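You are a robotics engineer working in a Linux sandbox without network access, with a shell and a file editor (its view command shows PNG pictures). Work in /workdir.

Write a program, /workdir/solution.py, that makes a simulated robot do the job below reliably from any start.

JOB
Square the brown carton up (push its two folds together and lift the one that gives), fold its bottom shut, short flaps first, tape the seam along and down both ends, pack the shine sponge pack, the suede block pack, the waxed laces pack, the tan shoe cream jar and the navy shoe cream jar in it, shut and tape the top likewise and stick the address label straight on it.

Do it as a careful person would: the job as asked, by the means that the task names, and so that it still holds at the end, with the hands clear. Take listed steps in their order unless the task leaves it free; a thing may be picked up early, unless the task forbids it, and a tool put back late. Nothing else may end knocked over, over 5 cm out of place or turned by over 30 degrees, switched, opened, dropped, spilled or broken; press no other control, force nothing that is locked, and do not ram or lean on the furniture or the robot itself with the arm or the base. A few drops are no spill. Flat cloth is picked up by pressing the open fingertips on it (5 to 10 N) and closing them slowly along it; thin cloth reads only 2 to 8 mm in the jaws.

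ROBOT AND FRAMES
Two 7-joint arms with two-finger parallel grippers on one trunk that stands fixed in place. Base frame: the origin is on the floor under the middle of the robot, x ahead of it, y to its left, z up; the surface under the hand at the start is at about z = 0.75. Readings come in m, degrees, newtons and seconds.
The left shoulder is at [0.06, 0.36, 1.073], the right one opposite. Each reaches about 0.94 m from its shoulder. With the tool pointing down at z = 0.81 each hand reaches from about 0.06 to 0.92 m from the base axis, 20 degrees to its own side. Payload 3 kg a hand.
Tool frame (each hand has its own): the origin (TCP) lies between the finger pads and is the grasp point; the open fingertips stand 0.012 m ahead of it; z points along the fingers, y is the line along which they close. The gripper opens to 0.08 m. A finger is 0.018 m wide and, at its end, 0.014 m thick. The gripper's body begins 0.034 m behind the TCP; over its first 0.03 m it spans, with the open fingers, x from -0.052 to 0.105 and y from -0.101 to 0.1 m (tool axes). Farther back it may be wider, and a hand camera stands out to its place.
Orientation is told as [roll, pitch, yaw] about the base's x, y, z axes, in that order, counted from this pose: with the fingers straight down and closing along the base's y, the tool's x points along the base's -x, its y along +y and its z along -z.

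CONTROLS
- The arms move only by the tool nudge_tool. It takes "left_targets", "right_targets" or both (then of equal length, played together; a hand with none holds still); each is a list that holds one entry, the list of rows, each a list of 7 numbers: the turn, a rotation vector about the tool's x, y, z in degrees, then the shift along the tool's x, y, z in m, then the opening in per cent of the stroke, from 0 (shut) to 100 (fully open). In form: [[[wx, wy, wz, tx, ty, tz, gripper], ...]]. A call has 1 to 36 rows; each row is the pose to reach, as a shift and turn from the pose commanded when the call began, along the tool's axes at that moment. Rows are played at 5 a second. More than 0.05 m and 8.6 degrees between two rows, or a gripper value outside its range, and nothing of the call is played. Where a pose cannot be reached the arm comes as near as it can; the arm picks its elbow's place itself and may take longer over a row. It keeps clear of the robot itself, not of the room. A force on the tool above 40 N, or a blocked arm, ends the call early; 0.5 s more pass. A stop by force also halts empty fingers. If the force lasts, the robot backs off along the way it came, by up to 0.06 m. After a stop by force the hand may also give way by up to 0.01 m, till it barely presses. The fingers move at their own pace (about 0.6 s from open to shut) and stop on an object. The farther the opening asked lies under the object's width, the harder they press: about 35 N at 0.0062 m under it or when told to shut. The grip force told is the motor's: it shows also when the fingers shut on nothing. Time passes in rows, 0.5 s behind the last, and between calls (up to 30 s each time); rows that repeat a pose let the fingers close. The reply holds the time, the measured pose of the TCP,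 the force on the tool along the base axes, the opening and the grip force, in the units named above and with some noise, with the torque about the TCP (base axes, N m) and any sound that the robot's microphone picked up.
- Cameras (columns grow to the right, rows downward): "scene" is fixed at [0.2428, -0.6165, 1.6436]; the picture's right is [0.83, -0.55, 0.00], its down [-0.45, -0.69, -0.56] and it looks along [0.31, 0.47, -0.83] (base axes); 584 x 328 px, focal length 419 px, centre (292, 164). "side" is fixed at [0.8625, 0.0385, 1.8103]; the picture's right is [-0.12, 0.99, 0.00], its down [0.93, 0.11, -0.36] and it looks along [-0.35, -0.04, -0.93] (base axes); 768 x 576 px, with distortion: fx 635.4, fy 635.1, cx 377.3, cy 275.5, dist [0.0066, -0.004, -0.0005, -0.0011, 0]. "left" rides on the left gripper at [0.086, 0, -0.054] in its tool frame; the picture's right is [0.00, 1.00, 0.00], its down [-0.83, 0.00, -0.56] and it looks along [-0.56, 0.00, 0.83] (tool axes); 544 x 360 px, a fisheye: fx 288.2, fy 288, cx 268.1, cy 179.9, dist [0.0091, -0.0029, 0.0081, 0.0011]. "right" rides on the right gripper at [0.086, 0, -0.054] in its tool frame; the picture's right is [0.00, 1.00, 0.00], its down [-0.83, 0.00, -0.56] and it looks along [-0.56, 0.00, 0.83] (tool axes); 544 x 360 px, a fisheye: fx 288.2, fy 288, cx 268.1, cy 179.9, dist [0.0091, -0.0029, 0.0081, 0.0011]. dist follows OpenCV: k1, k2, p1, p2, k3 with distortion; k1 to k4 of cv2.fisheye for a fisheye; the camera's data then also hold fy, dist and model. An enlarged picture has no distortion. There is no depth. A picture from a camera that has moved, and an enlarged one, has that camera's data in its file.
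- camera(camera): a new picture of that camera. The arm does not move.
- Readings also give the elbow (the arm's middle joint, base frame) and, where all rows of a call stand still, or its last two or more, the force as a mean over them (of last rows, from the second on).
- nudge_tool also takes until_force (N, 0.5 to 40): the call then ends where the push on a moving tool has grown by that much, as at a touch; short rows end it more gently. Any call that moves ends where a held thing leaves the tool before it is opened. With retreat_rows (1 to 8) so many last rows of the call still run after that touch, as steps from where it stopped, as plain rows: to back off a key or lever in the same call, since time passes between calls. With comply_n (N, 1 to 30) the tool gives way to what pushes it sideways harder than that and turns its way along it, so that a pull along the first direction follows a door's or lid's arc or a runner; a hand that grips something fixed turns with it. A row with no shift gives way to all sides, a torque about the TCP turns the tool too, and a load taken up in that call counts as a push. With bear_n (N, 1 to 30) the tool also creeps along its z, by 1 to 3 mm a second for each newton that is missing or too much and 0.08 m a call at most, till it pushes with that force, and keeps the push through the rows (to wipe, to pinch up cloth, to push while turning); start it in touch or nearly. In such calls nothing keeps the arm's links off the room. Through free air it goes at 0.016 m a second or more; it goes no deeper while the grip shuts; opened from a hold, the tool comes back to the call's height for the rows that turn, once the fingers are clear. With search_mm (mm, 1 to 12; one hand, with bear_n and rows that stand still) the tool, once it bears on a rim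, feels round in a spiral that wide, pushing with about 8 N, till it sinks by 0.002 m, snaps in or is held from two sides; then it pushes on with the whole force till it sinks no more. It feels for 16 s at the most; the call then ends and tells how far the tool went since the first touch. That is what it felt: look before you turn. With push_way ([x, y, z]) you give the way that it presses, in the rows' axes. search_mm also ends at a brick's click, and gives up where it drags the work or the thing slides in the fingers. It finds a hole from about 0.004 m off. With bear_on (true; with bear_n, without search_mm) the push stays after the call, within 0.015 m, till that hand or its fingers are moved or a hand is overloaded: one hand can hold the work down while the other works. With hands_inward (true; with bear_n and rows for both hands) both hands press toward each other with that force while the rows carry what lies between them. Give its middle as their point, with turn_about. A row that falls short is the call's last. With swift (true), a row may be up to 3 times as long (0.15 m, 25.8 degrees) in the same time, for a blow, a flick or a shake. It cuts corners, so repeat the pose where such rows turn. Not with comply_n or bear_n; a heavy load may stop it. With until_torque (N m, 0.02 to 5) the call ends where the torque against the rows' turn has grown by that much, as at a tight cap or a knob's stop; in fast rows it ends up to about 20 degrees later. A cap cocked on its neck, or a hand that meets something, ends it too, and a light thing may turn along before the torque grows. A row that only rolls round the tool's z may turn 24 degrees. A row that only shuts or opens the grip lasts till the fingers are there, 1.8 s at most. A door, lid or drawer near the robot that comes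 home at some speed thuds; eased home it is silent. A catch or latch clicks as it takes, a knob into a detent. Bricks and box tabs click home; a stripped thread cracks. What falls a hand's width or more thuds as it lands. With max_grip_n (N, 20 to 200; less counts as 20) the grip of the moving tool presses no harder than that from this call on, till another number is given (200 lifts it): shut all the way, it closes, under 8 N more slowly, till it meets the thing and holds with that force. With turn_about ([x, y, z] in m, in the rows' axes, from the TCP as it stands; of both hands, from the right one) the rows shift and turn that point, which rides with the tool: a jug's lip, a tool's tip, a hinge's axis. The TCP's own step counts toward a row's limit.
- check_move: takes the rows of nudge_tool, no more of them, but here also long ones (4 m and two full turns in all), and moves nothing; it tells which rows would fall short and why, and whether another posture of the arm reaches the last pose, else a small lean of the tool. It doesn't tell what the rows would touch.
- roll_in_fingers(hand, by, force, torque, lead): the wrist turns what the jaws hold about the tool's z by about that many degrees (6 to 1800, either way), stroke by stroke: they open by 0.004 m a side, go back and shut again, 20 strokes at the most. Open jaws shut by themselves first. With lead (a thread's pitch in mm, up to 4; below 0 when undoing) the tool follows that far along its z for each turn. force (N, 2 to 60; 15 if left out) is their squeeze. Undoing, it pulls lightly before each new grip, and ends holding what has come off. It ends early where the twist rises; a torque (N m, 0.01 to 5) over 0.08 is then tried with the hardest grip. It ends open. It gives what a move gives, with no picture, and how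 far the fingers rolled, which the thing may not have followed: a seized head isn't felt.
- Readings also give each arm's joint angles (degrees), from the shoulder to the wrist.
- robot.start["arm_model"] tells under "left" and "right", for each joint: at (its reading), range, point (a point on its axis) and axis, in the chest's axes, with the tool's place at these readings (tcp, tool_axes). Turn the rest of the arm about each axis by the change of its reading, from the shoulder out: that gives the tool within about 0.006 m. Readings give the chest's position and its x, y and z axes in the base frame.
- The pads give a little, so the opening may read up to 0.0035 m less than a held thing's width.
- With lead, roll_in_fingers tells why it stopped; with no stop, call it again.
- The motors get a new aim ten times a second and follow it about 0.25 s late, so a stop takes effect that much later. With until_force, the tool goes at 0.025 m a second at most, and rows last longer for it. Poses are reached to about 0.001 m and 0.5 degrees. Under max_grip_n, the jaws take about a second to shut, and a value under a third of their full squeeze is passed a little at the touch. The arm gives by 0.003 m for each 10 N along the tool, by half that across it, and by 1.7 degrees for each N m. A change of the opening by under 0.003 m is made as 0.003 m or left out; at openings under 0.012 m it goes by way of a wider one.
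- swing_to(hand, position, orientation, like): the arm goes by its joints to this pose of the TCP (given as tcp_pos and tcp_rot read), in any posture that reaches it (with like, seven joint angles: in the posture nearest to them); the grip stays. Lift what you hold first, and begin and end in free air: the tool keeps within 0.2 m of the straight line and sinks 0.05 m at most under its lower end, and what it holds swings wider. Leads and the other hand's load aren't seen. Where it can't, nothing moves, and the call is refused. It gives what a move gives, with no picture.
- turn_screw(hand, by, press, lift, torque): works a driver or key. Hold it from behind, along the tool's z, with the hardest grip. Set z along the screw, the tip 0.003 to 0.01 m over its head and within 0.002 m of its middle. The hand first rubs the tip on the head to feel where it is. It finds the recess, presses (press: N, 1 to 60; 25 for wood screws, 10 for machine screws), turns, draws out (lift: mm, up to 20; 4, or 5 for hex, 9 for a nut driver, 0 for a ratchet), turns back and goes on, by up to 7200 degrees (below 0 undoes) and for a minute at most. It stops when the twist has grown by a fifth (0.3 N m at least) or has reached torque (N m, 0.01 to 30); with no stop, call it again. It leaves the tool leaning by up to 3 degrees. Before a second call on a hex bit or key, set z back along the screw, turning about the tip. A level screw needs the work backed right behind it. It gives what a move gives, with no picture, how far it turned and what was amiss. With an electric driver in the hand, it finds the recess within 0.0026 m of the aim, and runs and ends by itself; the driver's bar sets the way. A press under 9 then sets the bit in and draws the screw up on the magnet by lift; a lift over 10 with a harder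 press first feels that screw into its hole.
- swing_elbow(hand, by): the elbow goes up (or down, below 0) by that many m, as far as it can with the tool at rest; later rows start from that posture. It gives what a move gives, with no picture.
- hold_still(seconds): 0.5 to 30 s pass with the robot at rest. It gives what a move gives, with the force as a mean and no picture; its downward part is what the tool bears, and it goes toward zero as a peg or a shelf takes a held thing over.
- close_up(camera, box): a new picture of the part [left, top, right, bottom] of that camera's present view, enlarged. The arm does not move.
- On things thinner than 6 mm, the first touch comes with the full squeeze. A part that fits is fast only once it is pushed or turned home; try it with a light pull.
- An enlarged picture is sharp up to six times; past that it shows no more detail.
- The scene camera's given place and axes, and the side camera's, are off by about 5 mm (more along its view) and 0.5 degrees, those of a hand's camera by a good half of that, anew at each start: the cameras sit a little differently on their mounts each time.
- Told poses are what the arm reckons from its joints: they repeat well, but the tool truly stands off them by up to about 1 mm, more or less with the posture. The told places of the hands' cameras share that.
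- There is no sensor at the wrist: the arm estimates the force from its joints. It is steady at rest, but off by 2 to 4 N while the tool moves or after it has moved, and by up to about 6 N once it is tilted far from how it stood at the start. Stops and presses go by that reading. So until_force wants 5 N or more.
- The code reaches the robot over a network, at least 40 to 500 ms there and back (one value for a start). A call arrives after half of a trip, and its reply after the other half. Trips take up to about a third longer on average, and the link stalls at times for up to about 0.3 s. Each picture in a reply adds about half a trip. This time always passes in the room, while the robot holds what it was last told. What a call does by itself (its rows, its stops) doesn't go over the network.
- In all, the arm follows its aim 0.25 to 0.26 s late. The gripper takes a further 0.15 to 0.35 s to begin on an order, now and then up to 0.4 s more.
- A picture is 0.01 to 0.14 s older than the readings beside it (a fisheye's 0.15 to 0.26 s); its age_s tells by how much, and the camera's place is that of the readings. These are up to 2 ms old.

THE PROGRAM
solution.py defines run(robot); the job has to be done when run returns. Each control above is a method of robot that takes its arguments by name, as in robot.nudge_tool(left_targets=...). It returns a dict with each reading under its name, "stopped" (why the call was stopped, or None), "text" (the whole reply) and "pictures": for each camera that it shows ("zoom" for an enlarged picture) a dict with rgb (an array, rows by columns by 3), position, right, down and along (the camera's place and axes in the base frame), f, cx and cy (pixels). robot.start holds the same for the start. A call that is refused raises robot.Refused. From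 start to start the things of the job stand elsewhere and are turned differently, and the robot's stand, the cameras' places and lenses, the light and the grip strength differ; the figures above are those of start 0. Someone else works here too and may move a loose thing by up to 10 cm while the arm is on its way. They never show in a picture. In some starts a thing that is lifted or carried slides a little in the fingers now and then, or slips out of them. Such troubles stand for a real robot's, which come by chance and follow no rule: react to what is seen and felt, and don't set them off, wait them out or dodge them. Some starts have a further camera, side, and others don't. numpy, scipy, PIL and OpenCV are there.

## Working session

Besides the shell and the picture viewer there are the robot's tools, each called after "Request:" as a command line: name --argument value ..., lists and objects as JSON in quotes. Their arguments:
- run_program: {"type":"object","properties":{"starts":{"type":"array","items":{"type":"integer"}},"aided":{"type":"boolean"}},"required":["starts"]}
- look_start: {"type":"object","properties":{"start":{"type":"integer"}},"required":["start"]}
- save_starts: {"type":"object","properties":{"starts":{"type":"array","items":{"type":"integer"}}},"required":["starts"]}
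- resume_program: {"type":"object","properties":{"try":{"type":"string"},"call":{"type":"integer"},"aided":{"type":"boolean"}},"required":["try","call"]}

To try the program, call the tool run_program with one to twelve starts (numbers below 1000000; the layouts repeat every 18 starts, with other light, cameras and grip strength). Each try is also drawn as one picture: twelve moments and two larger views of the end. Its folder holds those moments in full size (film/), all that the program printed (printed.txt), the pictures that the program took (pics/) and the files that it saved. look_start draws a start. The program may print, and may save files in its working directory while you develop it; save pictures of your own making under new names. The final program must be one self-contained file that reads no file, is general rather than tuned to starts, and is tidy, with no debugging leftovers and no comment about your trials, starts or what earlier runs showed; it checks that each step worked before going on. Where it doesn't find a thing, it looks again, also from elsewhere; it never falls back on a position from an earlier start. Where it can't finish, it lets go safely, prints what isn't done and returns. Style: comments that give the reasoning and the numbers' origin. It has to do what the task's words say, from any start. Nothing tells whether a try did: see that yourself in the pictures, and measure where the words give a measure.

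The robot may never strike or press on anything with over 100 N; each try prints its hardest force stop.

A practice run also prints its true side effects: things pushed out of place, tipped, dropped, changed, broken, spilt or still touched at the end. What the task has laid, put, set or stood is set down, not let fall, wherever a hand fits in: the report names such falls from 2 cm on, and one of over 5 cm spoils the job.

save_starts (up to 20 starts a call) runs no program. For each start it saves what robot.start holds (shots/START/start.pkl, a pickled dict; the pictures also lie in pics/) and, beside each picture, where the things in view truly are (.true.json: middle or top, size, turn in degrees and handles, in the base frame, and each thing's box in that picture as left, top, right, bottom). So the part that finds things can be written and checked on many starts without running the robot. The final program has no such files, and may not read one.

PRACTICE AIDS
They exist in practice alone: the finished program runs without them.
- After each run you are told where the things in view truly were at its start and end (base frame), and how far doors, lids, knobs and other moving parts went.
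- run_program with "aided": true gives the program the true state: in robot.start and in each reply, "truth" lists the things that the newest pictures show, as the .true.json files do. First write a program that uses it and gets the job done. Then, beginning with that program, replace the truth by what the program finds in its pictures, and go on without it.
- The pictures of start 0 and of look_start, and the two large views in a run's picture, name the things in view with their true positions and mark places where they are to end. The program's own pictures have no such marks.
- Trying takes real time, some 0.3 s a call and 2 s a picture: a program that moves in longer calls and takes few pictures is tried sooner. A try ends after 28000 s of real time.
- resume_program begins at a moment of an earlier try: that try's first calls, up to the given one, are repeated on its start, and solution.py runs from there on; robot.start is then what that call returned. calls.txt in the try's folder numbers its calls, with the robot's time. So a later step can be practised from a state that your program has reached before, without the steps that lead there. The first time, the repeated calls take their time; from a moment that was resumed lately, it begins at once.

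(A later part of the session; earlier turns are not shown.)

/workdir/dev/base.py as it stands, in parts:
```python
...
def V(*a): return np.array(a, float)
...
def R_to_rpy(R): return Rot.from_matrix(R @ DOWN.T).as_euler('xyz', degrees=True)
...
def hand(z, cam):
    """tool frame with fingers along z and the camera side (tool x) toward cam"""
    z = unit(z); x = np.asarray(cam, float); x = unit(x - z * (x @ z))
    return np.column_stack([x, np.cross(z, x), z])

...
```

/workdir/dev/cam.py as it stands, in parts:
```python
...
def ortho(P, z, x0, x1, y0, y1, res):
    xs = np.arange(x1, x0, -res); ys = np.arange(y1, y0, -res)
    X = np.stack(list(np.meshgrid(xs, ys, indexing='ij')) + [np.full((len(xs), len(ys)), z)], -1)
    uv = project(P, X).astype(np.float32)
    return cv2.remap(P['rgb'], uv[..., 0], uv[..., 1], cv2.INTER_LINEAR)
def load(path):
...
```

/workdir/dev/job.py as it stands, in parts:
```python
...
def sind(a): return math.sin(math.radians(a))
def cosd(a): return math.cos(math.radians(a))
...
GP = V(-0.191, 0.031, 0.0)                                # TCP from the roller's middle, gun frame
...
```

```bash
cd /workdir; cat > dev/ak.py <<'E'
"""analytic Panda kinematics, angles in degrees in the robot's own convention"""
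import numpy as np, math
LIM = {'right': np.array([[-164,164],[-99,99],[-164,164],[6,174],[-164,164],[-33,179],[-209,119]], float)}
import pickle
LIM['left'] = np.array(pickle.load(open('/workdir/shots/0/start.pkl','rb'))['arm_model']['left']['range'], float)
SH = {'right': np.array([0.06,-0.36,1.073]), 'left': np.array([0.06,0.36,1.073])}
SG = {'right': np.ones(7), 'left': np.array([-1,1,-1,1,-1,1,-1.])}
def Rz(a): c,s=math.cos(a),math.sin(a); return np.array([[c,-s,0],[s,c,0],[0,0,1]])
def Ry(a): c,s=math.cos(a),math.sin(a); return np.array([[c,0,s],[0,1,0],[-s,0,c]])
UA=np.array([0.0825,0,0.316]); FA=np.array([-0.0825,0,0.384]); HA=np.array([-0.088,0,0.2071])
def fk(h,q):
    q=np.radians(q)*SG[h]; R=Rz(q[0])@Ry(q[1])@Rz(q[2]); E=SH[h]+R@UA; R4=R@Ry(q[3]); W=E+R4@FA; R6=R4@Rz(q[4])@Ry(q[5])
    return W+R6@HA, R6@Rz(q[6]), E, W
def wrap(a): return (a+np.pi)%(2*np.pi)-np.pi
def ik7(h,p,R,q7):
    R6=R@Rz(-math.radians(q7)*SG[h][6]); W=p-R6@HA; D=W-SH[h]; L=np.linalg.norm(D)
    a,b=np.linalg.norm(UA),np.linalg.norm(FA); c=(L*L-a*a-b*b)/(2*a*b)
    if abs(c)>1: return []
    q4=math.acos(c)+math.atan2(UA[0],UA[2])-math.atan2(FA[0],FA[2])
    d4=Ry(-q4)@UA+FA; d6=R6.T@D; out=[]
    # d4 = Rz(q5) Ry(q6) d6
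    if abs(d6[1])>abs(d4[0]): return []
    for sx in (1,-1):
        x=sx*math.sqrt(d4[0]**2-d6[1]**2)
        q5=wrap(math.atan2(0,d4[0])-math.atan2(d6[1],x)); q6=wrap(math.atan2(x,d4[2])-math.atan2(d6[0],d6[2]))
        R3=R6@Ry(-q6)@Rz(-q5)@Ry(-q4)
        for s2 in (1,-1):
            q2=s2*math.acos(np.clip(R3[2,2],-1,1)); q1=math.atan2(s2*R3[1,2],s2*R3[0,2]); q3=math.atan2(s2*R3[2,1],-s2*R3[2,0])
            q=np.degrees([q1,q2,q3,q4,q5,q6,0])*SG[h]; q[6]=q7; out.append(q)
    return out
def margin(h,q): return np.min(np.minimum(q-LIM[h][:,0],LIM[h][:,1]-q))
def swivel(h,q):
    _,_,E,W=fk(h,q); d=W-SH[h]; d/=np.linalg.norm(d); up=np.array([0,0,1.])-d*d[2]; up/=np.linalg.norm(up)
    out=np.cross(d,up)*(1 if h=='right' else -1); e=E-SH[h]
    return math.degrees(math.atan2(e@out,e@up))
def sols(h,p,R,step=2.0,m=3):
    return [q for q7 in np.arange(LIM[h][6,0]+m,LIM[h][6,1]-m,step) for q in ik7(h,p,R,q7) if margin(h,q)>=m]
def near(h,p,R,sw,step=1.0):
    """solutions whose swivel is near sw, one for each branch"""
    S=[(abs(swivel(h,q)-sw),q) for q in sols(h,p,R,step)]; S.sort(key=lambda t:t[0]); out=[]
    for d,q in S:
        if d>10: break
        if all(np.abs(q-o).max()>40 for o in out): out.append(q)
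    return out
E
cat > tmp/k3.py <<'E'
import sys; sys.path.insert(0,'/workdir/dev')
exec(open('/workdir/dev/base.py').read()); exec(open('/workdir/dev/job.py').read())
import ak
print(ak.LIM['left'].tolist())
for h,q in (('right',[23.8, 2.5, 4.2, 114.1, -0.1, 63.5, 28.0]),('left',[4.5, -24.6, 5.8, 144.8, 2.8, 59.6, 8.4]),('right',[-70, 60, 73, 123, -124, 38, -99])):
    p,R,E,W=ak.fk(h,np.array(q)); print(p.round(4),R_to_rpy(R).round(1),E.round(3),ak.swivel(h,np.array(q))); print([x.round(1) for x in ak.ik7(h,p,R,q[6])])
def gp(roller, travel, lean, t, cam):
    ax = -Z * cosd(lean) - travel * sind(lean); up = np.cross(Z, travel)
    G = np.column_stack([ax, np.cross(up, ax), up])
    return (V(*roller) + G @ GP, G @ hand(X * sind(t) - Z * cosd(t), cam * X))
def fmt(q): return '[' + ' '.join('%4d' % v for v in q) + ']'
for t,cam in ((30,1),(45,1),(30,-1)):
  for xc in (0.59,0.69):
    psi=50; w = V(cosd(psi), sind(psi), 0); u = np.cross(Z, w); c = V(xc, -0.045, 0.9385)
    ways = [(V(xc-0.03,-0.33,0.79),hand(X * sind(t) - Z * cosd(t), cam*X)), gp(c - u * 0.15 - Z * 0.055, u, -10, t,cam), gp(c - u * 0.124 + Z * 0.014, u, 5, t,cam), gp(c + Z * 0.014, u, 20, t,cam), gp(c + u * 0.124 + Z * 0.014, u, 30, t,cam), gp(c + u * 0.138 - Z * 0.055, u, 42, t,cam)]
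    print('== t',t,cam,xc)
    for p,R in ways:
        print('  |  '.join(' '.join(fmt(q) for q in ak.near('right',p,R,sw) if q[1]>0 and q[0]<100) or '-' for sw in (0,40,75)))
E
python3 tmp/k3.py
```

```text
[[-164.0, 164.0], [-99.0, 99.0], [-164.0, 164.0], [6.0, 174.0], [-164.0, 164.0], [-33.0, 179.0], [-209.0, 119.0]]
[ 0.5583 -0.0954  1.0797] [0.  0.1 0. ] [ 0.145 -0.316  1.385] 0.20064875678013533
[array([  28. ,  129.1, -179.9,  114.1, -179.9,  165.1,   28. ]), array([-1.520e+02, -1.291e+02,  1.000e-01,  1.141e+02, -1.799e+02,
        1.651e+02,  2.800e+01]), array([ 2.380e+01,  2.500e+00,  4.200e+00,  1.141e+02, -1.000e-01,
        6.350e+01,  2.800e+01]), array([-1.562e+02, -2.500e+00, -1.758e+02,  1.141e+02, -1.000e-01,
        6.350e+01,  2.800e+01])]
[0.4587 0.285  1.0651] [-0.  -0.1  0. ] [0.003 0.356 1.394] -2.8462306330712646
[array([  10.9,  140.3,  179.7,  144.8,  177.2, -175.6,    8.4]), array([-169.1, -140.3,   -0.3,  144.8,  177.2, -175.6,    8.4]), array([-175.5,   24.6, -174.2,  144.8,    2.8,   59.6,    8.4]), array([  4.5, -24.6,   5.8, 144.8,   2.8,  59.6,   8.4])]
[ 0.6959 -0.3324  0.9111] [ -0.7  44.9 178.6] [ 0.232 -0.602  1.21 ] 56.03389380654124
[array([ -70.,   60.,   73.,  123., -124.,   38.,  -99.]), array([ 110.,  -60., -107.,  123., -124.,   38.,  -99.]), array([ 50.5,  48.1, -64.6, 123. , -56. , -38. , -99. ]), array([-129.5,  -48.1,  115.4,  123. ,  -56. ,  -38. ,  -99. ])]
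== t 30 1 0.59
[   5   29    0  148    5  -28 -180] [  -2   27    2  125 -160    3  -20] [  23   28  -14  125  160    3   32]  |  [ -65   48   57  136 -125   30  -87]  |  [ -83   78   69  140 -129   54 -108]
[  16   18   -8  106   86   41  -99]  |  [ -50   41   72  112   32   11  -74]  |  [ -58   75   84  108  -59   20   -9]
[  43    5  -25  115   85   25 -104] [ -19    5   40  115   80   20 -103]  |  [ -60   39   83  122  -27    1  -24] [ -60   32   86  123   12    0  -57] [ -41   43   79   86  154  -26 -206]  |  [ -60   74   95  115  -87   28   11]
[-132    2  158  139  -30  -20   -1] [-118    2  158  118  137   -2 -160] [-160    2 -159  119  131   -1 -153] [ -78    3  118  116  147   -4 -173] [ -91    5  122  141  -13  -19  -18]  |  [ -63   37   97  127 -114   15   58]  |  [ -57   70  103  131 -118   42   39]
[-156    9 -159  129 -120    8   94] [-109    9  155  131 -117   14   86]  |  [ -53   39  109  136 -118   42   65]  |  [ -40   72  108  139 -128   68   48]
[ -82    2  139  135 -124   32   93]  |  [ -34   38   96  140 -130   59   71]  |  [ -29   74   96  143 -144   82   50]
== t 30 1 0.69
[   9   39    0  103  144   -8   43] [   4   36    0  130    8  -16 -184] [  -5   37    0  110 -118   -3  -66] [   5   40   -5  101 -160   -8  -16] [  25   39  -14  112  113    0   84]  |  [ -53   52   50  119 -112   26  -99]  |  [ -71   82   70  123 -122   53 -115]
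[  11   35   -4   81   77   43  -88]  |  [ -32   50   56   86   22   22  -65]  |  [ -43   77   82   84  -45   27  -25]
[  15   20    0   95   74   28  -95]  |  [ -40   42   68  101   -5    8  -46]  |  [ -47   71   87   95  -71   26   -6]
[  36    9   -1  109  102    3 -127] [  17   13    0  111  -74  -20   40] [  -1   12   40  107  103   -3 -134] [ -15   14   39  120  -39  -14    0] [  77   12  -46  110  104   10 -122]  |  [ -45   39   77  110 -104   10   43] [ -31   37   84  108   77  -27 -129]  |  [ -48   69   95  114 -113   35   29]
[  52    7    0  128   41  -25  -64] [  35    4    2  113 -128    3   96] [  -3    5   42  115 -125    6   90] [  75    6  -38  111 -134    1  105] [  88    8  -40  131   27  -23  -48] [  15   10   40  126   51  -28  -78]  |  [ -43   38   92  122 -120   32   60]  |  [ -39   70  100  126 -129   56   42]
[  46    8    0  121 -134   23   98] [  86   11  -40  120 -137   19  106] [   4   10   44  123 -133   28   91]  |  [ -29   38   83  127 -135   48   68]  |  [ -31   73   92  131 -146   68   45]
== t 45 1 0.59
-  |  [ -65   47   57  139 -154   36  -61]  |  [ -85   79   65  143 -153   51  -95]
[   8   19    1  102   57   40  -76]  |  [ -49   42   70  107   -5   25  -38]  |  [ -55   72   87  102  -57   40   -8]
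[  24    4   -5  114   47   25  -70] [ -17    5   37  115   40   23  -66] [  65    7  -48  113   54   29  -74]  |  [ -60   38   86  115  -37   22  -12]  |  [ -58   70   99  111  -78   46    7]
[-128    7  159  135  -27    3   -2] [  15    6   24  101  160  -25 -186]  |  [ -64   35  103  128  -83   29   33]  |  [ -52   70  108  128 -103   61   31]
[-152   10 -160  133  -66   17   44] [-110   10  159  132  -74   23   48]  |  [ -50   35  111  132  -95   51   51]  |  [ -34   70  111  133 -113   82   44]
[ -69    1  128  133  -94   35   68]  |  [ -28   38   96  135 -110   68   61]  |  [ -22   73  100  138 -128   95   48]
== t 45 1 0.69
-  |  [ -53   53   51  120 -146   29  -69]  |  [ -73   82   67  125 -146   47 -100]
[   7   37    0   74   50   47  -67]  |  [ -29   50   54   77   -2   37  -42]  |  [ -38   75   84   74  -50   47  -20]
[  16   21    0   92   41   32  -66]  |  [ -39   42   67   93  -28   28  -24]  |  [ -44   67   90   89  -68   45   -6]
[  30    6    0  119    8    5  -36] [ -11    9   39  119  -17    5  -16] [  71    9  -40  117   31    7  -54]  |  [ -46   36   83  112  -76   26   21]  |  [ -45   66   98  111  -99   52   22]
[  38    1    1  121  -66   13   37] [  93    2  -54  122  -63   11   35] [ -18    3   58  121  -70   16   39] [  64   17  -11   94  133  -29 -155]  |  [ -39   38   95  120  -98   46   43]  |  [ -33   69  104  121 -114   72   36]
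[  35    8   12  121  -98   28   65]  |  [ -25   39   84  124 -114   58   55]  |  [ -25   73   95  127 -131   83   41]
== t 30 -1 0.59
[   5   29    0  148    5  -28    0] [  -2   27    2  125 -160    3 -200] [  23   28  -14  125  160    3 -148]  |  [ -65   48   57  136 -125   30   93]  |  [ -83   78   69  140 -129   54   72]
[  16   18   -8  106   86   41   81]  |  [ -50   41   72  112   32   11  106]  |  [ -58   75   84  108  -59   20 -189]
[  43    5  -25  115   85   25   76] [ -19    5   40  115   80   20   77]  |  [ -60   39   83  122  -27    1 -204] [ -41   42   76   85  160  -26  -31] [ -59   31   86  123   22    0  115]  |  [ -60   74   95  115  -87   28 -169]
[-132    2  158  139  -30  -20 -181] [-118    2  158  118  137   -2   20] [-160    2 -159  119  131   -1   27] [ -78    3  118  116  147   -4    7] [ -91    5  122  141  -13  -19 -198]  |  [ -63   37   97  127 -114   15 -122]  |  [ -57   70  103  131 -118   42 -141]
[-156    9 -159  129 -120    8  -86] [-109    9  155  131 -117   14  -94]  |  [ -53   39  109  136 -118   42 -115]  |  [ -40   72  108  139 -128   68 -132]
[ -82    2  139  135 -124   32  -87]  |  [ -34   38   96  140 -130   59 -109]  |  [ -29   74   96  143 -144   82 -130]
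== t 30 -1 0.69
[   9   39    0  103  144   -8 -137] [   4   36    0  130    8  -16   -4] [  -5   37    0  110 -118   -3  114] [   5   40   -5  101 -160   -8 -196] [  25   39  -14  112  113    0  -96]  |  [ -53   52   50  119 -112   26   81]  |  [ -71   82   70  123 -122   53   65]
[  11   35   -4   81   77   43   92]  |  [ -32   50   56   86   22   22  115]  |  [ -43   77   82   84  -45   27 -205]
[  15   20    0   95   74   28   85]  |  [ -35   35   62  101   20    9  115] [ -44   50   73   99  -33   11 -206]  |  [ -47   71   87   95  -71   26 -186]
[  36    9   -1  109  102    3   53] [  17   13    0  111  -74  -20 -140] [  -1   12   40  107  103   -3   46] [ -15   14   39  120  -39  -14 -180] [  77   12  -46  110  104   10   58]  |  [ -45   39   77  110 -104   10 -137] [ -31   37   84  108   77  -27   51]  |  [ -48   69   95  114 -113   35 -151]
[  35    4    2  113 -128    3  -84] [  49    7    3  128   41  -25  115] [  -3    5   42  115 -125    6  -90] [  75    6  -38  111 -134    1  -75] [  11   11   44  125   52  -29  100]  |  [ -43   38   92  122 -120   32 -120]  |  [ -39   70  100  126 -129   56 -138]
[  46    8    0  121 -134   23  -82] [  86   11  -40  120 -137   19  -74] [   4   10   44  123 -133   28  -89]  |  [ -29   38   83  127 -135   48 -112]  |  [ -31   73   92  131 -146   68 -135]
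```

```bash
cd /workdir; for r in 018 019 020 024 026 027 031 035; do f=$(ls -d runs/${r}_*)/solution.py; echo "#### $r"; awk '/^def main/{p=1} p' $f; done; cut -c1-200 runs/024_*/log.txt | tail -32
```

```text
#### 018
def main(robot, b):
    T = truth0(robot)
    c, e, f = flat_pose(T)
    pull_flat(b, c, e, f, 0.425, 0.178)
    c, e, f = flat_pose(seen(b))
    open_tube(b, c[0], c[1] + 0.12, 0.6)
    seen(b, ('side', 'scene'), 's1')
#### 019
def main(robot, b):
    b.go(left=(V(0.45, 0.35, 1.1), DOWN))
    stand_up(b, V(0.4605, -0.11, 0.877), V(0.64, -0.06, 0))
#### 020
def main(robot, b):
    square_up(b, V(0.5665, -0.05, 0), 57.4, 150, V(0.57, -0.02, 0))
    robot.hold_still(seconds=5)
    seen(b, ('side', 'scene'), 'sq2')
#### 024
def main(robot, b):
    c = V(0.57, -0.0205, 0); rim = 0.932
    def pose(s, inset, dz): return (V(c[0] + 0.01, c[1] + s * (0.122 - inset + 0.054), rim + dz + 0.012), DOWN)
    def both(ws, **kw): b.go(left=[pose(1, *w) + (100,) for w in ws], right=[pose(-1, *w) + (100,) for w in ws], **kw)
    both([(0.038, 0.1), (0.038, 0.03)])
    both([(0.038, -0.024)], step=0.006); b.show('133'); seen(b, keys=('bottom',))
    b.r.hold_still(seconds=25); b.last = b.r.hold_still(seconds=1); b.show('held'); seen(b, keys=('bottom',))
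    both([(0.038, 0.04)], step=0.008); seen(b, keys=('bottom',))
    b.r.hold_still(seconds=10); seen(b, keys=('bottom',))
    both([(0.038, -0.024)], step=0.006)
    for w in ((0.036, -0.028), (0.033, -0.030), (0.030, -0.032), (0.027, -0.033)):
        both([w], step=0.002, hold=2); b.show(str(w)); seen(b, keys=('bottom',))
        if max(np.linalg.norm(b.force(h)) for h in ('left', 'right')) > 20: break
    both([(0.038, -0.02), (0.038, 0.04)], step=0.008); seen(b, keys=('bottom',))
#### 026
def main(robot, b):
    b.go(left=(b.p['left'] + V(0, 0.05, 0.1),), right=(b.p['right'] + V(0, -0.05, 0.1),))
    fold_long(b, V(0.5695, -0.0215, 0), 0.9365)
#### 027
def main(robot, b):
    c = V(0.566, -0.022, 0); top = 0.9385
    b.go(left=(b.p['left'] + V(0, 0.2, 0.05),), right=(b.p['right'] + V(-0.05, -0.25, 0.03),))
    take_gun(b, V(0.493, -0.328, 0.788), 4)
    p, R = gunpose(V(c[0], -0.25, 0.90), Y, 0)
    R1 = R @ rot(Z, 180)
    b.go(right=[(V(0.58, -0.36, 1.12), R1)]); b.show('pitch', True)
    b.go(right=[(V(0.58, -0.36, 1.12), R1 @ rot(Z, -90)), (V(0.58, -0.33, 1.1), R), gunpose(V(c[0], -0.2, 0.89), Y, -25)]); b.show('roll', True)
    RL = rot(X, -25) @ hand(-Z, Y)
    tip = V(c[0], c[1] + 0.06, top)
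    b.go(left=[(tip + V(0, 0.1, 0.18), RL, 100), (tip + Z * 0.08,)]); b.show('over', True)
    b.go(left=(tip + Z * 0.02,), step=0.006, hold=2); b.show('press'); seen(b, ('side',))
    b.go(left=(tip + Z * 0.013,), step=0.002, hold=2); b.show('press'); seen(b, ('side', 'scene'), 'held', keys=('carton', 'gun'))
    b.pic('left', 'l0'); b.pic('right', 'r0')
#### 031
def main(robot, b):
    b.g['right'] = 0
    c = V(0.568, -0.022, 0); top = 0.9385; yw = c[1] - 0.124; r = 0.014
    def G(y, z, lean): return gunpose(V(c[0], y, z), Y, lean)
    z1 = top + r - 0.003
    for d in (0.095, 0.1, 0.11):
        b.go(right=G(yw + d, z1, -25), step=0.005, hold=2); b.show('along')
    b.go(left=(b.p['left'] + V(0, 0.0, 0.04),), step=0.01, hold=2); b.show('off'); seen(b, ('side',), keys=('bottom',))
    b.last = b.r.hold_still(seconds=1); b.moved = ('right',); b.show('alone')
    b.go(left=(V(0.55, 0.32, 1.1),))
    b.go(right=G(yw + 0.11, z1, 30), hold=2); b.show('lean', True)
    zoom_at(b, 'scene', (c[0], yw, top - 0.02), 0.2, 'z0')
    zoom_at(b, 'side', (c[0], yw + 0.06, top), 0.25, 'z1')
    for dz in (0.005, 0.015, 0.03):
        b.go(right=G(yw + 0.11, z1 + dz, 30), step=0.004, hold=2); b.show('up'); seen(b, ('side',), keys=('bottom',))
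    zoom_at(b, 'side', (c[0], yw + 0.06, top), 0.25, 'z2')
    zoom_at(b, 'scene', (c[0], yw + 0.03, top - 0.02), 0.25, 'z3')
#### 035
def main(robot, b):
    K = ('label',)
    b.g['right'] = 0
    top = 0.764; u = Y; far = V(0.53, -0.05, top)
    def pose(back, h, p):
        R = hand(u * cosd(p) - Z * sind(p), -X)
        return (far - u * back + Z * h - R[:, 2] * 0.012, R)
    def T(n):
        b.show(n); b.pic('right', n); t = [t for t in b.truth if 'address' in t['name']]; log('   ', t and {k: t[0][k] for k in ('centre', 'yaw', 'tilt', 'foot_top_z')})
    b.go(left=(V(0.5, 0.35, 1.1),))
    b.go(right=[(V(0.5, -0.3, 1.0), pose(0.07, 0.1, 35)[1]), pose(0.065, 0.09, 35)]); T('r0')
    b.go(right=pose(0.068, 0.068, 35), step=0.005); T('r1')
    b.go(right=pose(0.078, 0.05, 42), step=0.004); T('r2')
    b.go(right=pose(0.086, 0.032, 52), step=0.004); T('r3')
    b.go(right=pose(0.09, 0.016, 62), step=0.004); T('r4')
    b.go(right=(None, None, 20), hold=4); T('r5')
    b.go(right=(b.p['right'] - u * 0.025 + Z * 0.004,), step=0.004); T('r6')
    b.go(right=(b.p['right'] + Z * 0.06,), step=0.01); T('r7')
    zoom_at(b, 'side', far - u * 0.05, 0.2, 'z1')
[2] 133 t=137.7 
   l [0.5799,0.1165,0.9212] [0,0,0] F [0.0,-0.4,3.8] w 0.08 0
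   r [0.5801,-0.1576,0.9211] [0,0,0] F [2.4,2.0,5.9] w 0.08 0
[3] truth: left bot=137.0; right bot=136.7; back bot=0.2
[3] held t=165.8 
   l [0.5798,0.1164,0.921] [0,0,0] F [0.0,-0.5,3.9] w 0.08 0
   r [0.58,-0.1576,0.9208] [0,0,0] F [1.8,1.8,6.0] w 0.08 0
[4] truth: left bot=137.0; right bot=136.9; back bot=0.2
[6] truth: right bot=83.2; left bot=83.3; back bot=0.2; front bot=0.1
[7] truth: right bot=83.2; left bot=83.3; back bot=0.2; front bot=0.1
[9] (0.036, -0.028) t=185.5 
   l [0.5798,0.1176,0.9175] [0,0,0] F [1.0,-1.1,5.6] w 0.08 0
   r [0.5806,-0.1597,0.9172] [0,0,0] F [0.7,0.8,6.5] w 0.08 0
[10] truth: right bot=142.5; left bot=143.2; back bot=0.2
[11] (0.033, -0.03) t=187.6 
   l [0.5798,0.1204,0.9151] [0,0,0] F [-0.1,-1.8,6.6] w 0.08 0
   r [0.5804,-0.1626,0.9147] [0,0,0] F [1.0,1.8,5.8] w 0.08 0
[12] truth: right bot=148.4; left bot=148.8; back bot=0.2
[13] (0.03, -0.032) t=189.7 
   l [0.58,0.1232,0.9129] [0,0,0] F [0.4,-1.5,6.2] w 0.08 0
   r [0.58,-0.1656,0.9125] [0,0,0] F [-0.3,1.5,6.2] w 0.08 0
[14] truth: right bot=153.9; left bot=154.3; back bot=0.2
[15] (0.027, -0.033) t=191.9 
   l [0.5796,0.1264,0.9113] [0,0,0] F [0.0,-3.3,6.3] w 0.08 0
   r [0.5803,-0.1679,0.9115] [0,0,0] F [0.5,1.9,5.0] w 0.08 0
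[16] truth: right bot=158.3; left bot=159.9; back bot=0.2
[18] truth: right bot=94.3; left bot=95.1; back bot=0.2; front bot=0.1
```

```bash
cd /workdir; python3 - <<'E'
import json,glob,collections
S=collections.defaultdict(set)
for f in glob.glob('shots/*/pics/*.true.json'):
    T=json.load(open(f)); T=T if isinstance(T,list) else T.get('things',T)
    for t in T: S[t['name']].add(str(t.get('size')))
for k,v in S.items(): print(k,list(v)[:3],len(v))
T=json.load(open('shots/0/pics/000_side.true.json'))
for t in (T if isinstance(T,list) else T['things']):
    if 'gun' in t['name'] or 'left' in t['name']: print(t)
E
```

```text
brown carton ['[0.24, 0.101, 0.004]'] 1
shine sponge pack ['[0.1, 0.048, 0.036]'] 1
brown carton inside ['[0.228, 0.158]'] 1
suede block pack ['[0.07, 0.04, 0.026]'] 1
waxed laces pack ['[0.09, 0.03, 0.022]'] 1
tan shoe cream jar ['[0.049, 0.049, 0.04]'] 1
navy shoe cream jar ['[0.049, 0.049, 0.04]'] 1
address label ['[0.076, 0.114, 0.0]'] 1
brown carton back top flap ['None'] 1
brown carton back wall ['None'] 1
brown carton back bottom flap ['None'] 1
red tape gun ['[0.307, 0.125, 0.058]'] 1
brown carton front top flap ['None'] 1
brown carton left top flap ['None'] 1
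brown carton left wall ['None'] 1
brown carton front bottom flap ['None'] 1
brown carton right bottom flap ['None'] 1
brown carton left bottom flap ['None'] 1
order board ['[0.23, 0.225, 0.009]'] 1
brown carton right wall ['None'] 1
tape gun board ['[0.28, 0.36, 0.009]'] 1
black polish dauber ['[0.143, 0.036, 0.029]'] 1
white-bristled dauber ['[0.143, 0.036, 0.029]'] 1
{'name': 'red tape gun', 'centre': [0.585, -0.304, 0.788], 'size': [0.307, 0.125, 0.058], 'yaw': 4.0, 'tilt': 0, 'foot_top_z': [0.759, 0.817], 'handles': [[0.493, -0.328, 0.788]], 'box': [143, 228, 239, 407]}
{'name': 'brown carton left bottom flap', 'centre': [0.441, 0.083, 0.759], 'handles': [[0.407, 0.056, 0.76]], 'moves': 'turns', 'axis': [0.0, -1.0, 0.03], 'pivot': [0.485, 0.083, 0.759], 'now': 0.0, 'shut_open': [90.0, 0.0], 'box': [388, 240, 484, 296]}
{'name': 'brown carton left wall', 'centre': [0.531, 0.083, 0.759], 'moves': 'turns', 'axis': [-1.0, 0.0, 0.0], 'pivot': [0.532, -0.002, 0.76], 'now': 2.0, 'shut_open': [90.0, 0.0], 'box': [381, 284, 483, 349]}
```

```bash
cd /workdir; cat dev/cam.py; cat > tmp/t4.py <<'E'
import json,glob,numpy as np,math
for s in range(18):
    T={}
    for f in glob.glob(f'shots/{s}/pics/*.true.json'):
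        for t in json.load(open(f)): T[t['name']]=t
    L=T['address label']; a=math.radians(L['yaw']+90); f=np.array([math.cos(a),math.sin(a)]); e=np.array([-f[1],f[0]])
    gb=np.array(L['centre'][:2])+0.0752*f+0.0719*e
    n=gb-0.18*f+0.14*e
    out=f"{s:2d} gunboard near-left {n.round(3)} yaw {L['yaw']+90:.0f}"
    if 'order board' in T:
        O=T['order board']; a=math.radians(O['yaw']+90); f2=np.array([math.cos(a),math.sin(a)]); e2=np.array([-f2[1],f2[0]])
        m=np.array(O['centre'][:2])-0.1125*f2-0.115*e2
        x=n[0]+0.03
        out+=f" order near-right {m.round(3)} yaw {O['yaw']+90:.0f} corridor {m[1]+(x-m[0])*f2[1]-n[1]-0.03*f[1]:.3f} z {O['foot_top_z']}"
    for k in ('shine sponge pack','suede block pack','waxed laces pack'):
        if k in T: out+=f" {k[:3]} {T[k]['yaw']:.0f}"
    print(out, sorted(f.split('_')[-1][:-10] for f in glob.glob(f'shots/{s}/pics/*.true.json')).count('side'))
E
python3 tmp/t4.py
```

```text
import numpy as np, cv2
def project(P, X):
    X = np.asarray(X, float); d = X - P['position']
    a, b, c = d @ P['right'], d @ P['down'], d @ P['along']
    fy = P.get('fy', P['f']); k = P.get('dist')
    if P.get('model') == 'fisheye':
        r = np.hypot(a, b) + 1e-12; th = np.arctan2(r, c); t2 = th * th
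        s = th * (1 + t2 * (k[0] + t2 * (k[1] + t2 * (k[2] + t2 * k[3])))) / r
        x, y = a * s, b * s
    else:
        c = np.maximum(c, 1e-6); x, y = a / c, b / c
        if k is not None:
            r2 = x * x + y * y; g = 1 + r2 * (k[0] + r2 * (k[1] + r2 * k[4]))
            x, y = x * g + 2 * k[2] * x * y + k[3] * (r2 + 2 * x * x), y * g + k[2] * (r2 + 2 * y * y) + 2 * k[3] * x * y
    return np.stack([P['cx'] + P['f'] * x, P['cy'] + fy * y], -1)
def rays(P, uv):
    uv = np.asarray(uv, float); fy = P.get('fy', P['f']); k = P.get('dist')
    x = (uv[..., 0] - P['cx']) / P['f']; y = (uv[..., 1] - P['cy']) / fy
    if P.get('model') == 'fisheye':
        rd = np.hypot(x, y) + 1e-12; th = rd.copy()
        for _ in range(8):
            t2 = th * th; th = rd / (1 + t2 * (k[0] + t2 * (k[1] + t2 * (k[2] + t2 * k[3]))))
        a, b, c = x / rd * np.sin(th), y / rd * np.sin(th), np.cos(th)
    else:
        a, b = x, y
        if k is not None:
            for _ in range(6):
                r2 = a * a + b * b; g = 1 + r2 * (k[0] + r2 * (k[1] + r2 * k[4]))
                a, b = (x - 2 * k[2] * a * b - k[3] * (r2 + 2 * a * a)) / g, (y - k[2] * (r2 + 2 * b * b) - 2 * k[3] * a * b) / g
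        c = np.ones_like(a)
    d = a[..., None] * P['right'] + b[..., None] * P['down'] + c[..., None] * P['along']
    return d / np.linalg.norm(d, axis=-1, keepdims=True)
def on_z(P, uv, z):
    d = rays(P, uv); return P['position'] + d * ((z - P['position'][2]) / d[..., 2])[..., None]
def ortho(P, z, x0, x1, y0, y1, res):
    xs = np.arange(x1, x0, -res); ys = np.arange(y1, y0, -res)
    X = np.stack(list(np.meshgrid(xs, ys, indexing='ij')) + [np.full((len(xs), len(ys)), z)], -1)
    uv = project(P, X).astype(np.float32)
    return cv2.remap(P['rgb'], uv[..., 0], uv[..., 1], cv2.INTER_LINEAR)
def load(path):
    import json
    from PIL import Image
    P = json.load(open(path + '.json'))
    for k in ('position', 'right', 'down', 'along', 'dist'):
        if k in P: P[k] = np.array(P[k], float)
    P['rgb'] = np.array(Image.open(path + '.png').convert('RGB'))
    return PTraceback (most recent call last):
  File "/workdir/tmp/t4.py", line 5, in <module>
    for t in json.load(open(f)): T[t['name']]=t
                                   ~^^^^^^^^
TypeError: string indices must be integers, not 'str'
```

```bash
cd /workdir; sed -i "s/for t in json.load(open(f)): /for t in json.load(open(f))['things']: /" tmp/t4.py; python3 tmp/t4.py; cat > tmp/t5.py <<'E'
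import sys; sys.path.insert(0,'dev'); import cam, numpy as np, cv2, os
from PIL import Image
out=[]
for s in map(int,sys.argv[1:]):
    n='side' if os.path.exists(f'shots/{s}/pics/000_side.png') else 'scene'
    P=cam.load(f'shots/{s}/pics/000_{n}'); o=cam.ortho(P,0.755,0.3,1.0,-0.7,0.6,0.0018).copy()
    for x in np.arange(0.3,1.0,0.1): cv2.line(o,(0,int((1.0-x)/0.0018)),(12,int((1.0-x)/0.0018)),(0,255,0),1)
    cv2.putText(o,str(s),(20,20),0,0.7,(255,255,0),2); out.append(o)
rows=[np.hstack(out[i:i+2]) for i in range(0,len(out),2)]
Image.fromarray(np.vstack(rows)).save('tmp/a.png')
E
python3 tmp/t5.py 4 5 9 14 15 16
```

```text
 0 gunboard near-left [ 0.403 -0.262] yaw 4 order near-right [0.376 0.217] yaw -4 corridor 0.473 z [0.75, 0.759] shi -97 sue -1 wax -4 1
 1 gunboard near-left [ 0.492 -0.372] yaw 0 order near-right [0.478 0.136] yaw -1 corridor 0.507 z [0.75, 0.759] shi -94 sue 2 wax -1 1
 2 gunboard near-left [ 0.559 -0.192] yaw -1 order near-right [0.538 0.254] yaw 1 corridor 0.448 z [0.75, 0.759] shi -92 sue 4 wax 1 1
 3 gunboard near-left [ 0.485 -0.265] yaw 0 shi -93 sue 3 wax 0 1
 4 gunboard near-left [ 0.379 -0.276] yaw 6 order near-right [0.396 0.255] yaw 0 corridor 0.528 z [0.75, 0.759] shi -93 sue 3 wax 0 1
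 5 gunboard near-left [ 0.394 -0.191] yaw 2 order near-right [0.381 0.26 ] yaw -3 corridor 0.448 z [0.75, 0.759] shi -96 sue 0 wax -3 1
 6 gunboard near-left [ 0.509 -0.247] yaw -1 order near-right [0.494 0.233] yaw 2 corridor 0.483 z [0.75, 0.759] shi -91 sue 5 wax 2 1
 7 gunboard near-left [ 0.545 -0.323] yaw 2 order near-right [0.488 0.148] yaw 4 corridor 0.476 z [0.75, 0.759] shi -89 sue 7 wax 4 1
 8 gunboard near-left [ 0.478 -0.298] yaw -1 order near-right [0.472 0.19 ] yaw -7 corridor 0.484 z [0.75, 0.759] shi -100 sue -4 wax -7 1
 9 gunboard near-left [ 0.514 -0.24 ] yaw -2 order near-right [0.487 0.206] yaw -3 corridor 0.444 z [0.75, 0.759] shi -96 sue 0 wax -3 1
10 gunboard near-left [ 0.435 -0.265] yaw 0 order near-right [0.443 0.205] yaw 0 corridor 0.470 z [0.75, 0.759] shi -93 sue 3 wax 0 1
11 gunboard near-left [ 0.57  -0.192] yaw -1 order near-right [0.529 0.264] yaw 1 corridor 0.458 z [0.75, 0.759] shi -92 sue 4 wax 1 1
12 gunboard near-left [ 0.584 -0.293] yaw -2 order near-right [0.592 0.162] yaw 0 corridor 0.456 z [0.75, 0.759] shi -93 sue 3 wax 0 1
13 gunboard near-left [ 0.514 -0.315] yaw 5 order near-right [0.49  0.168] yaw -1 corridor 0.479 z [0.75, 0.759] shi -94 sue 2 wax -1 1
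14 gunboard near-left [ 0.582 -0.293] yaw -1 order near-right [0.584 0.152] yaw -1 corridor 0.445 z [0.75, 0.759] shi -94 sue 2 wax -1 1
15 gunboard near-left [ 0.488 -0.292] yaw -2 order near-right [0.494 0.169] yaw 0 corridor 0.462 z [0.75, 0.759] shi -93 sue 3 wax 0 1
16 gunboard near-left [ 0.628 -0.35 ] yaw -2 order near-right [0.598 0.098] yaw 4 corridor 0.453 z [0.75, 0.759] shi -89 sue 7 wax 4 1
17 gunboard near-left [ 0.493 -0.31 ] yaw 1 shi -93 sue 3 wax 0 1
```

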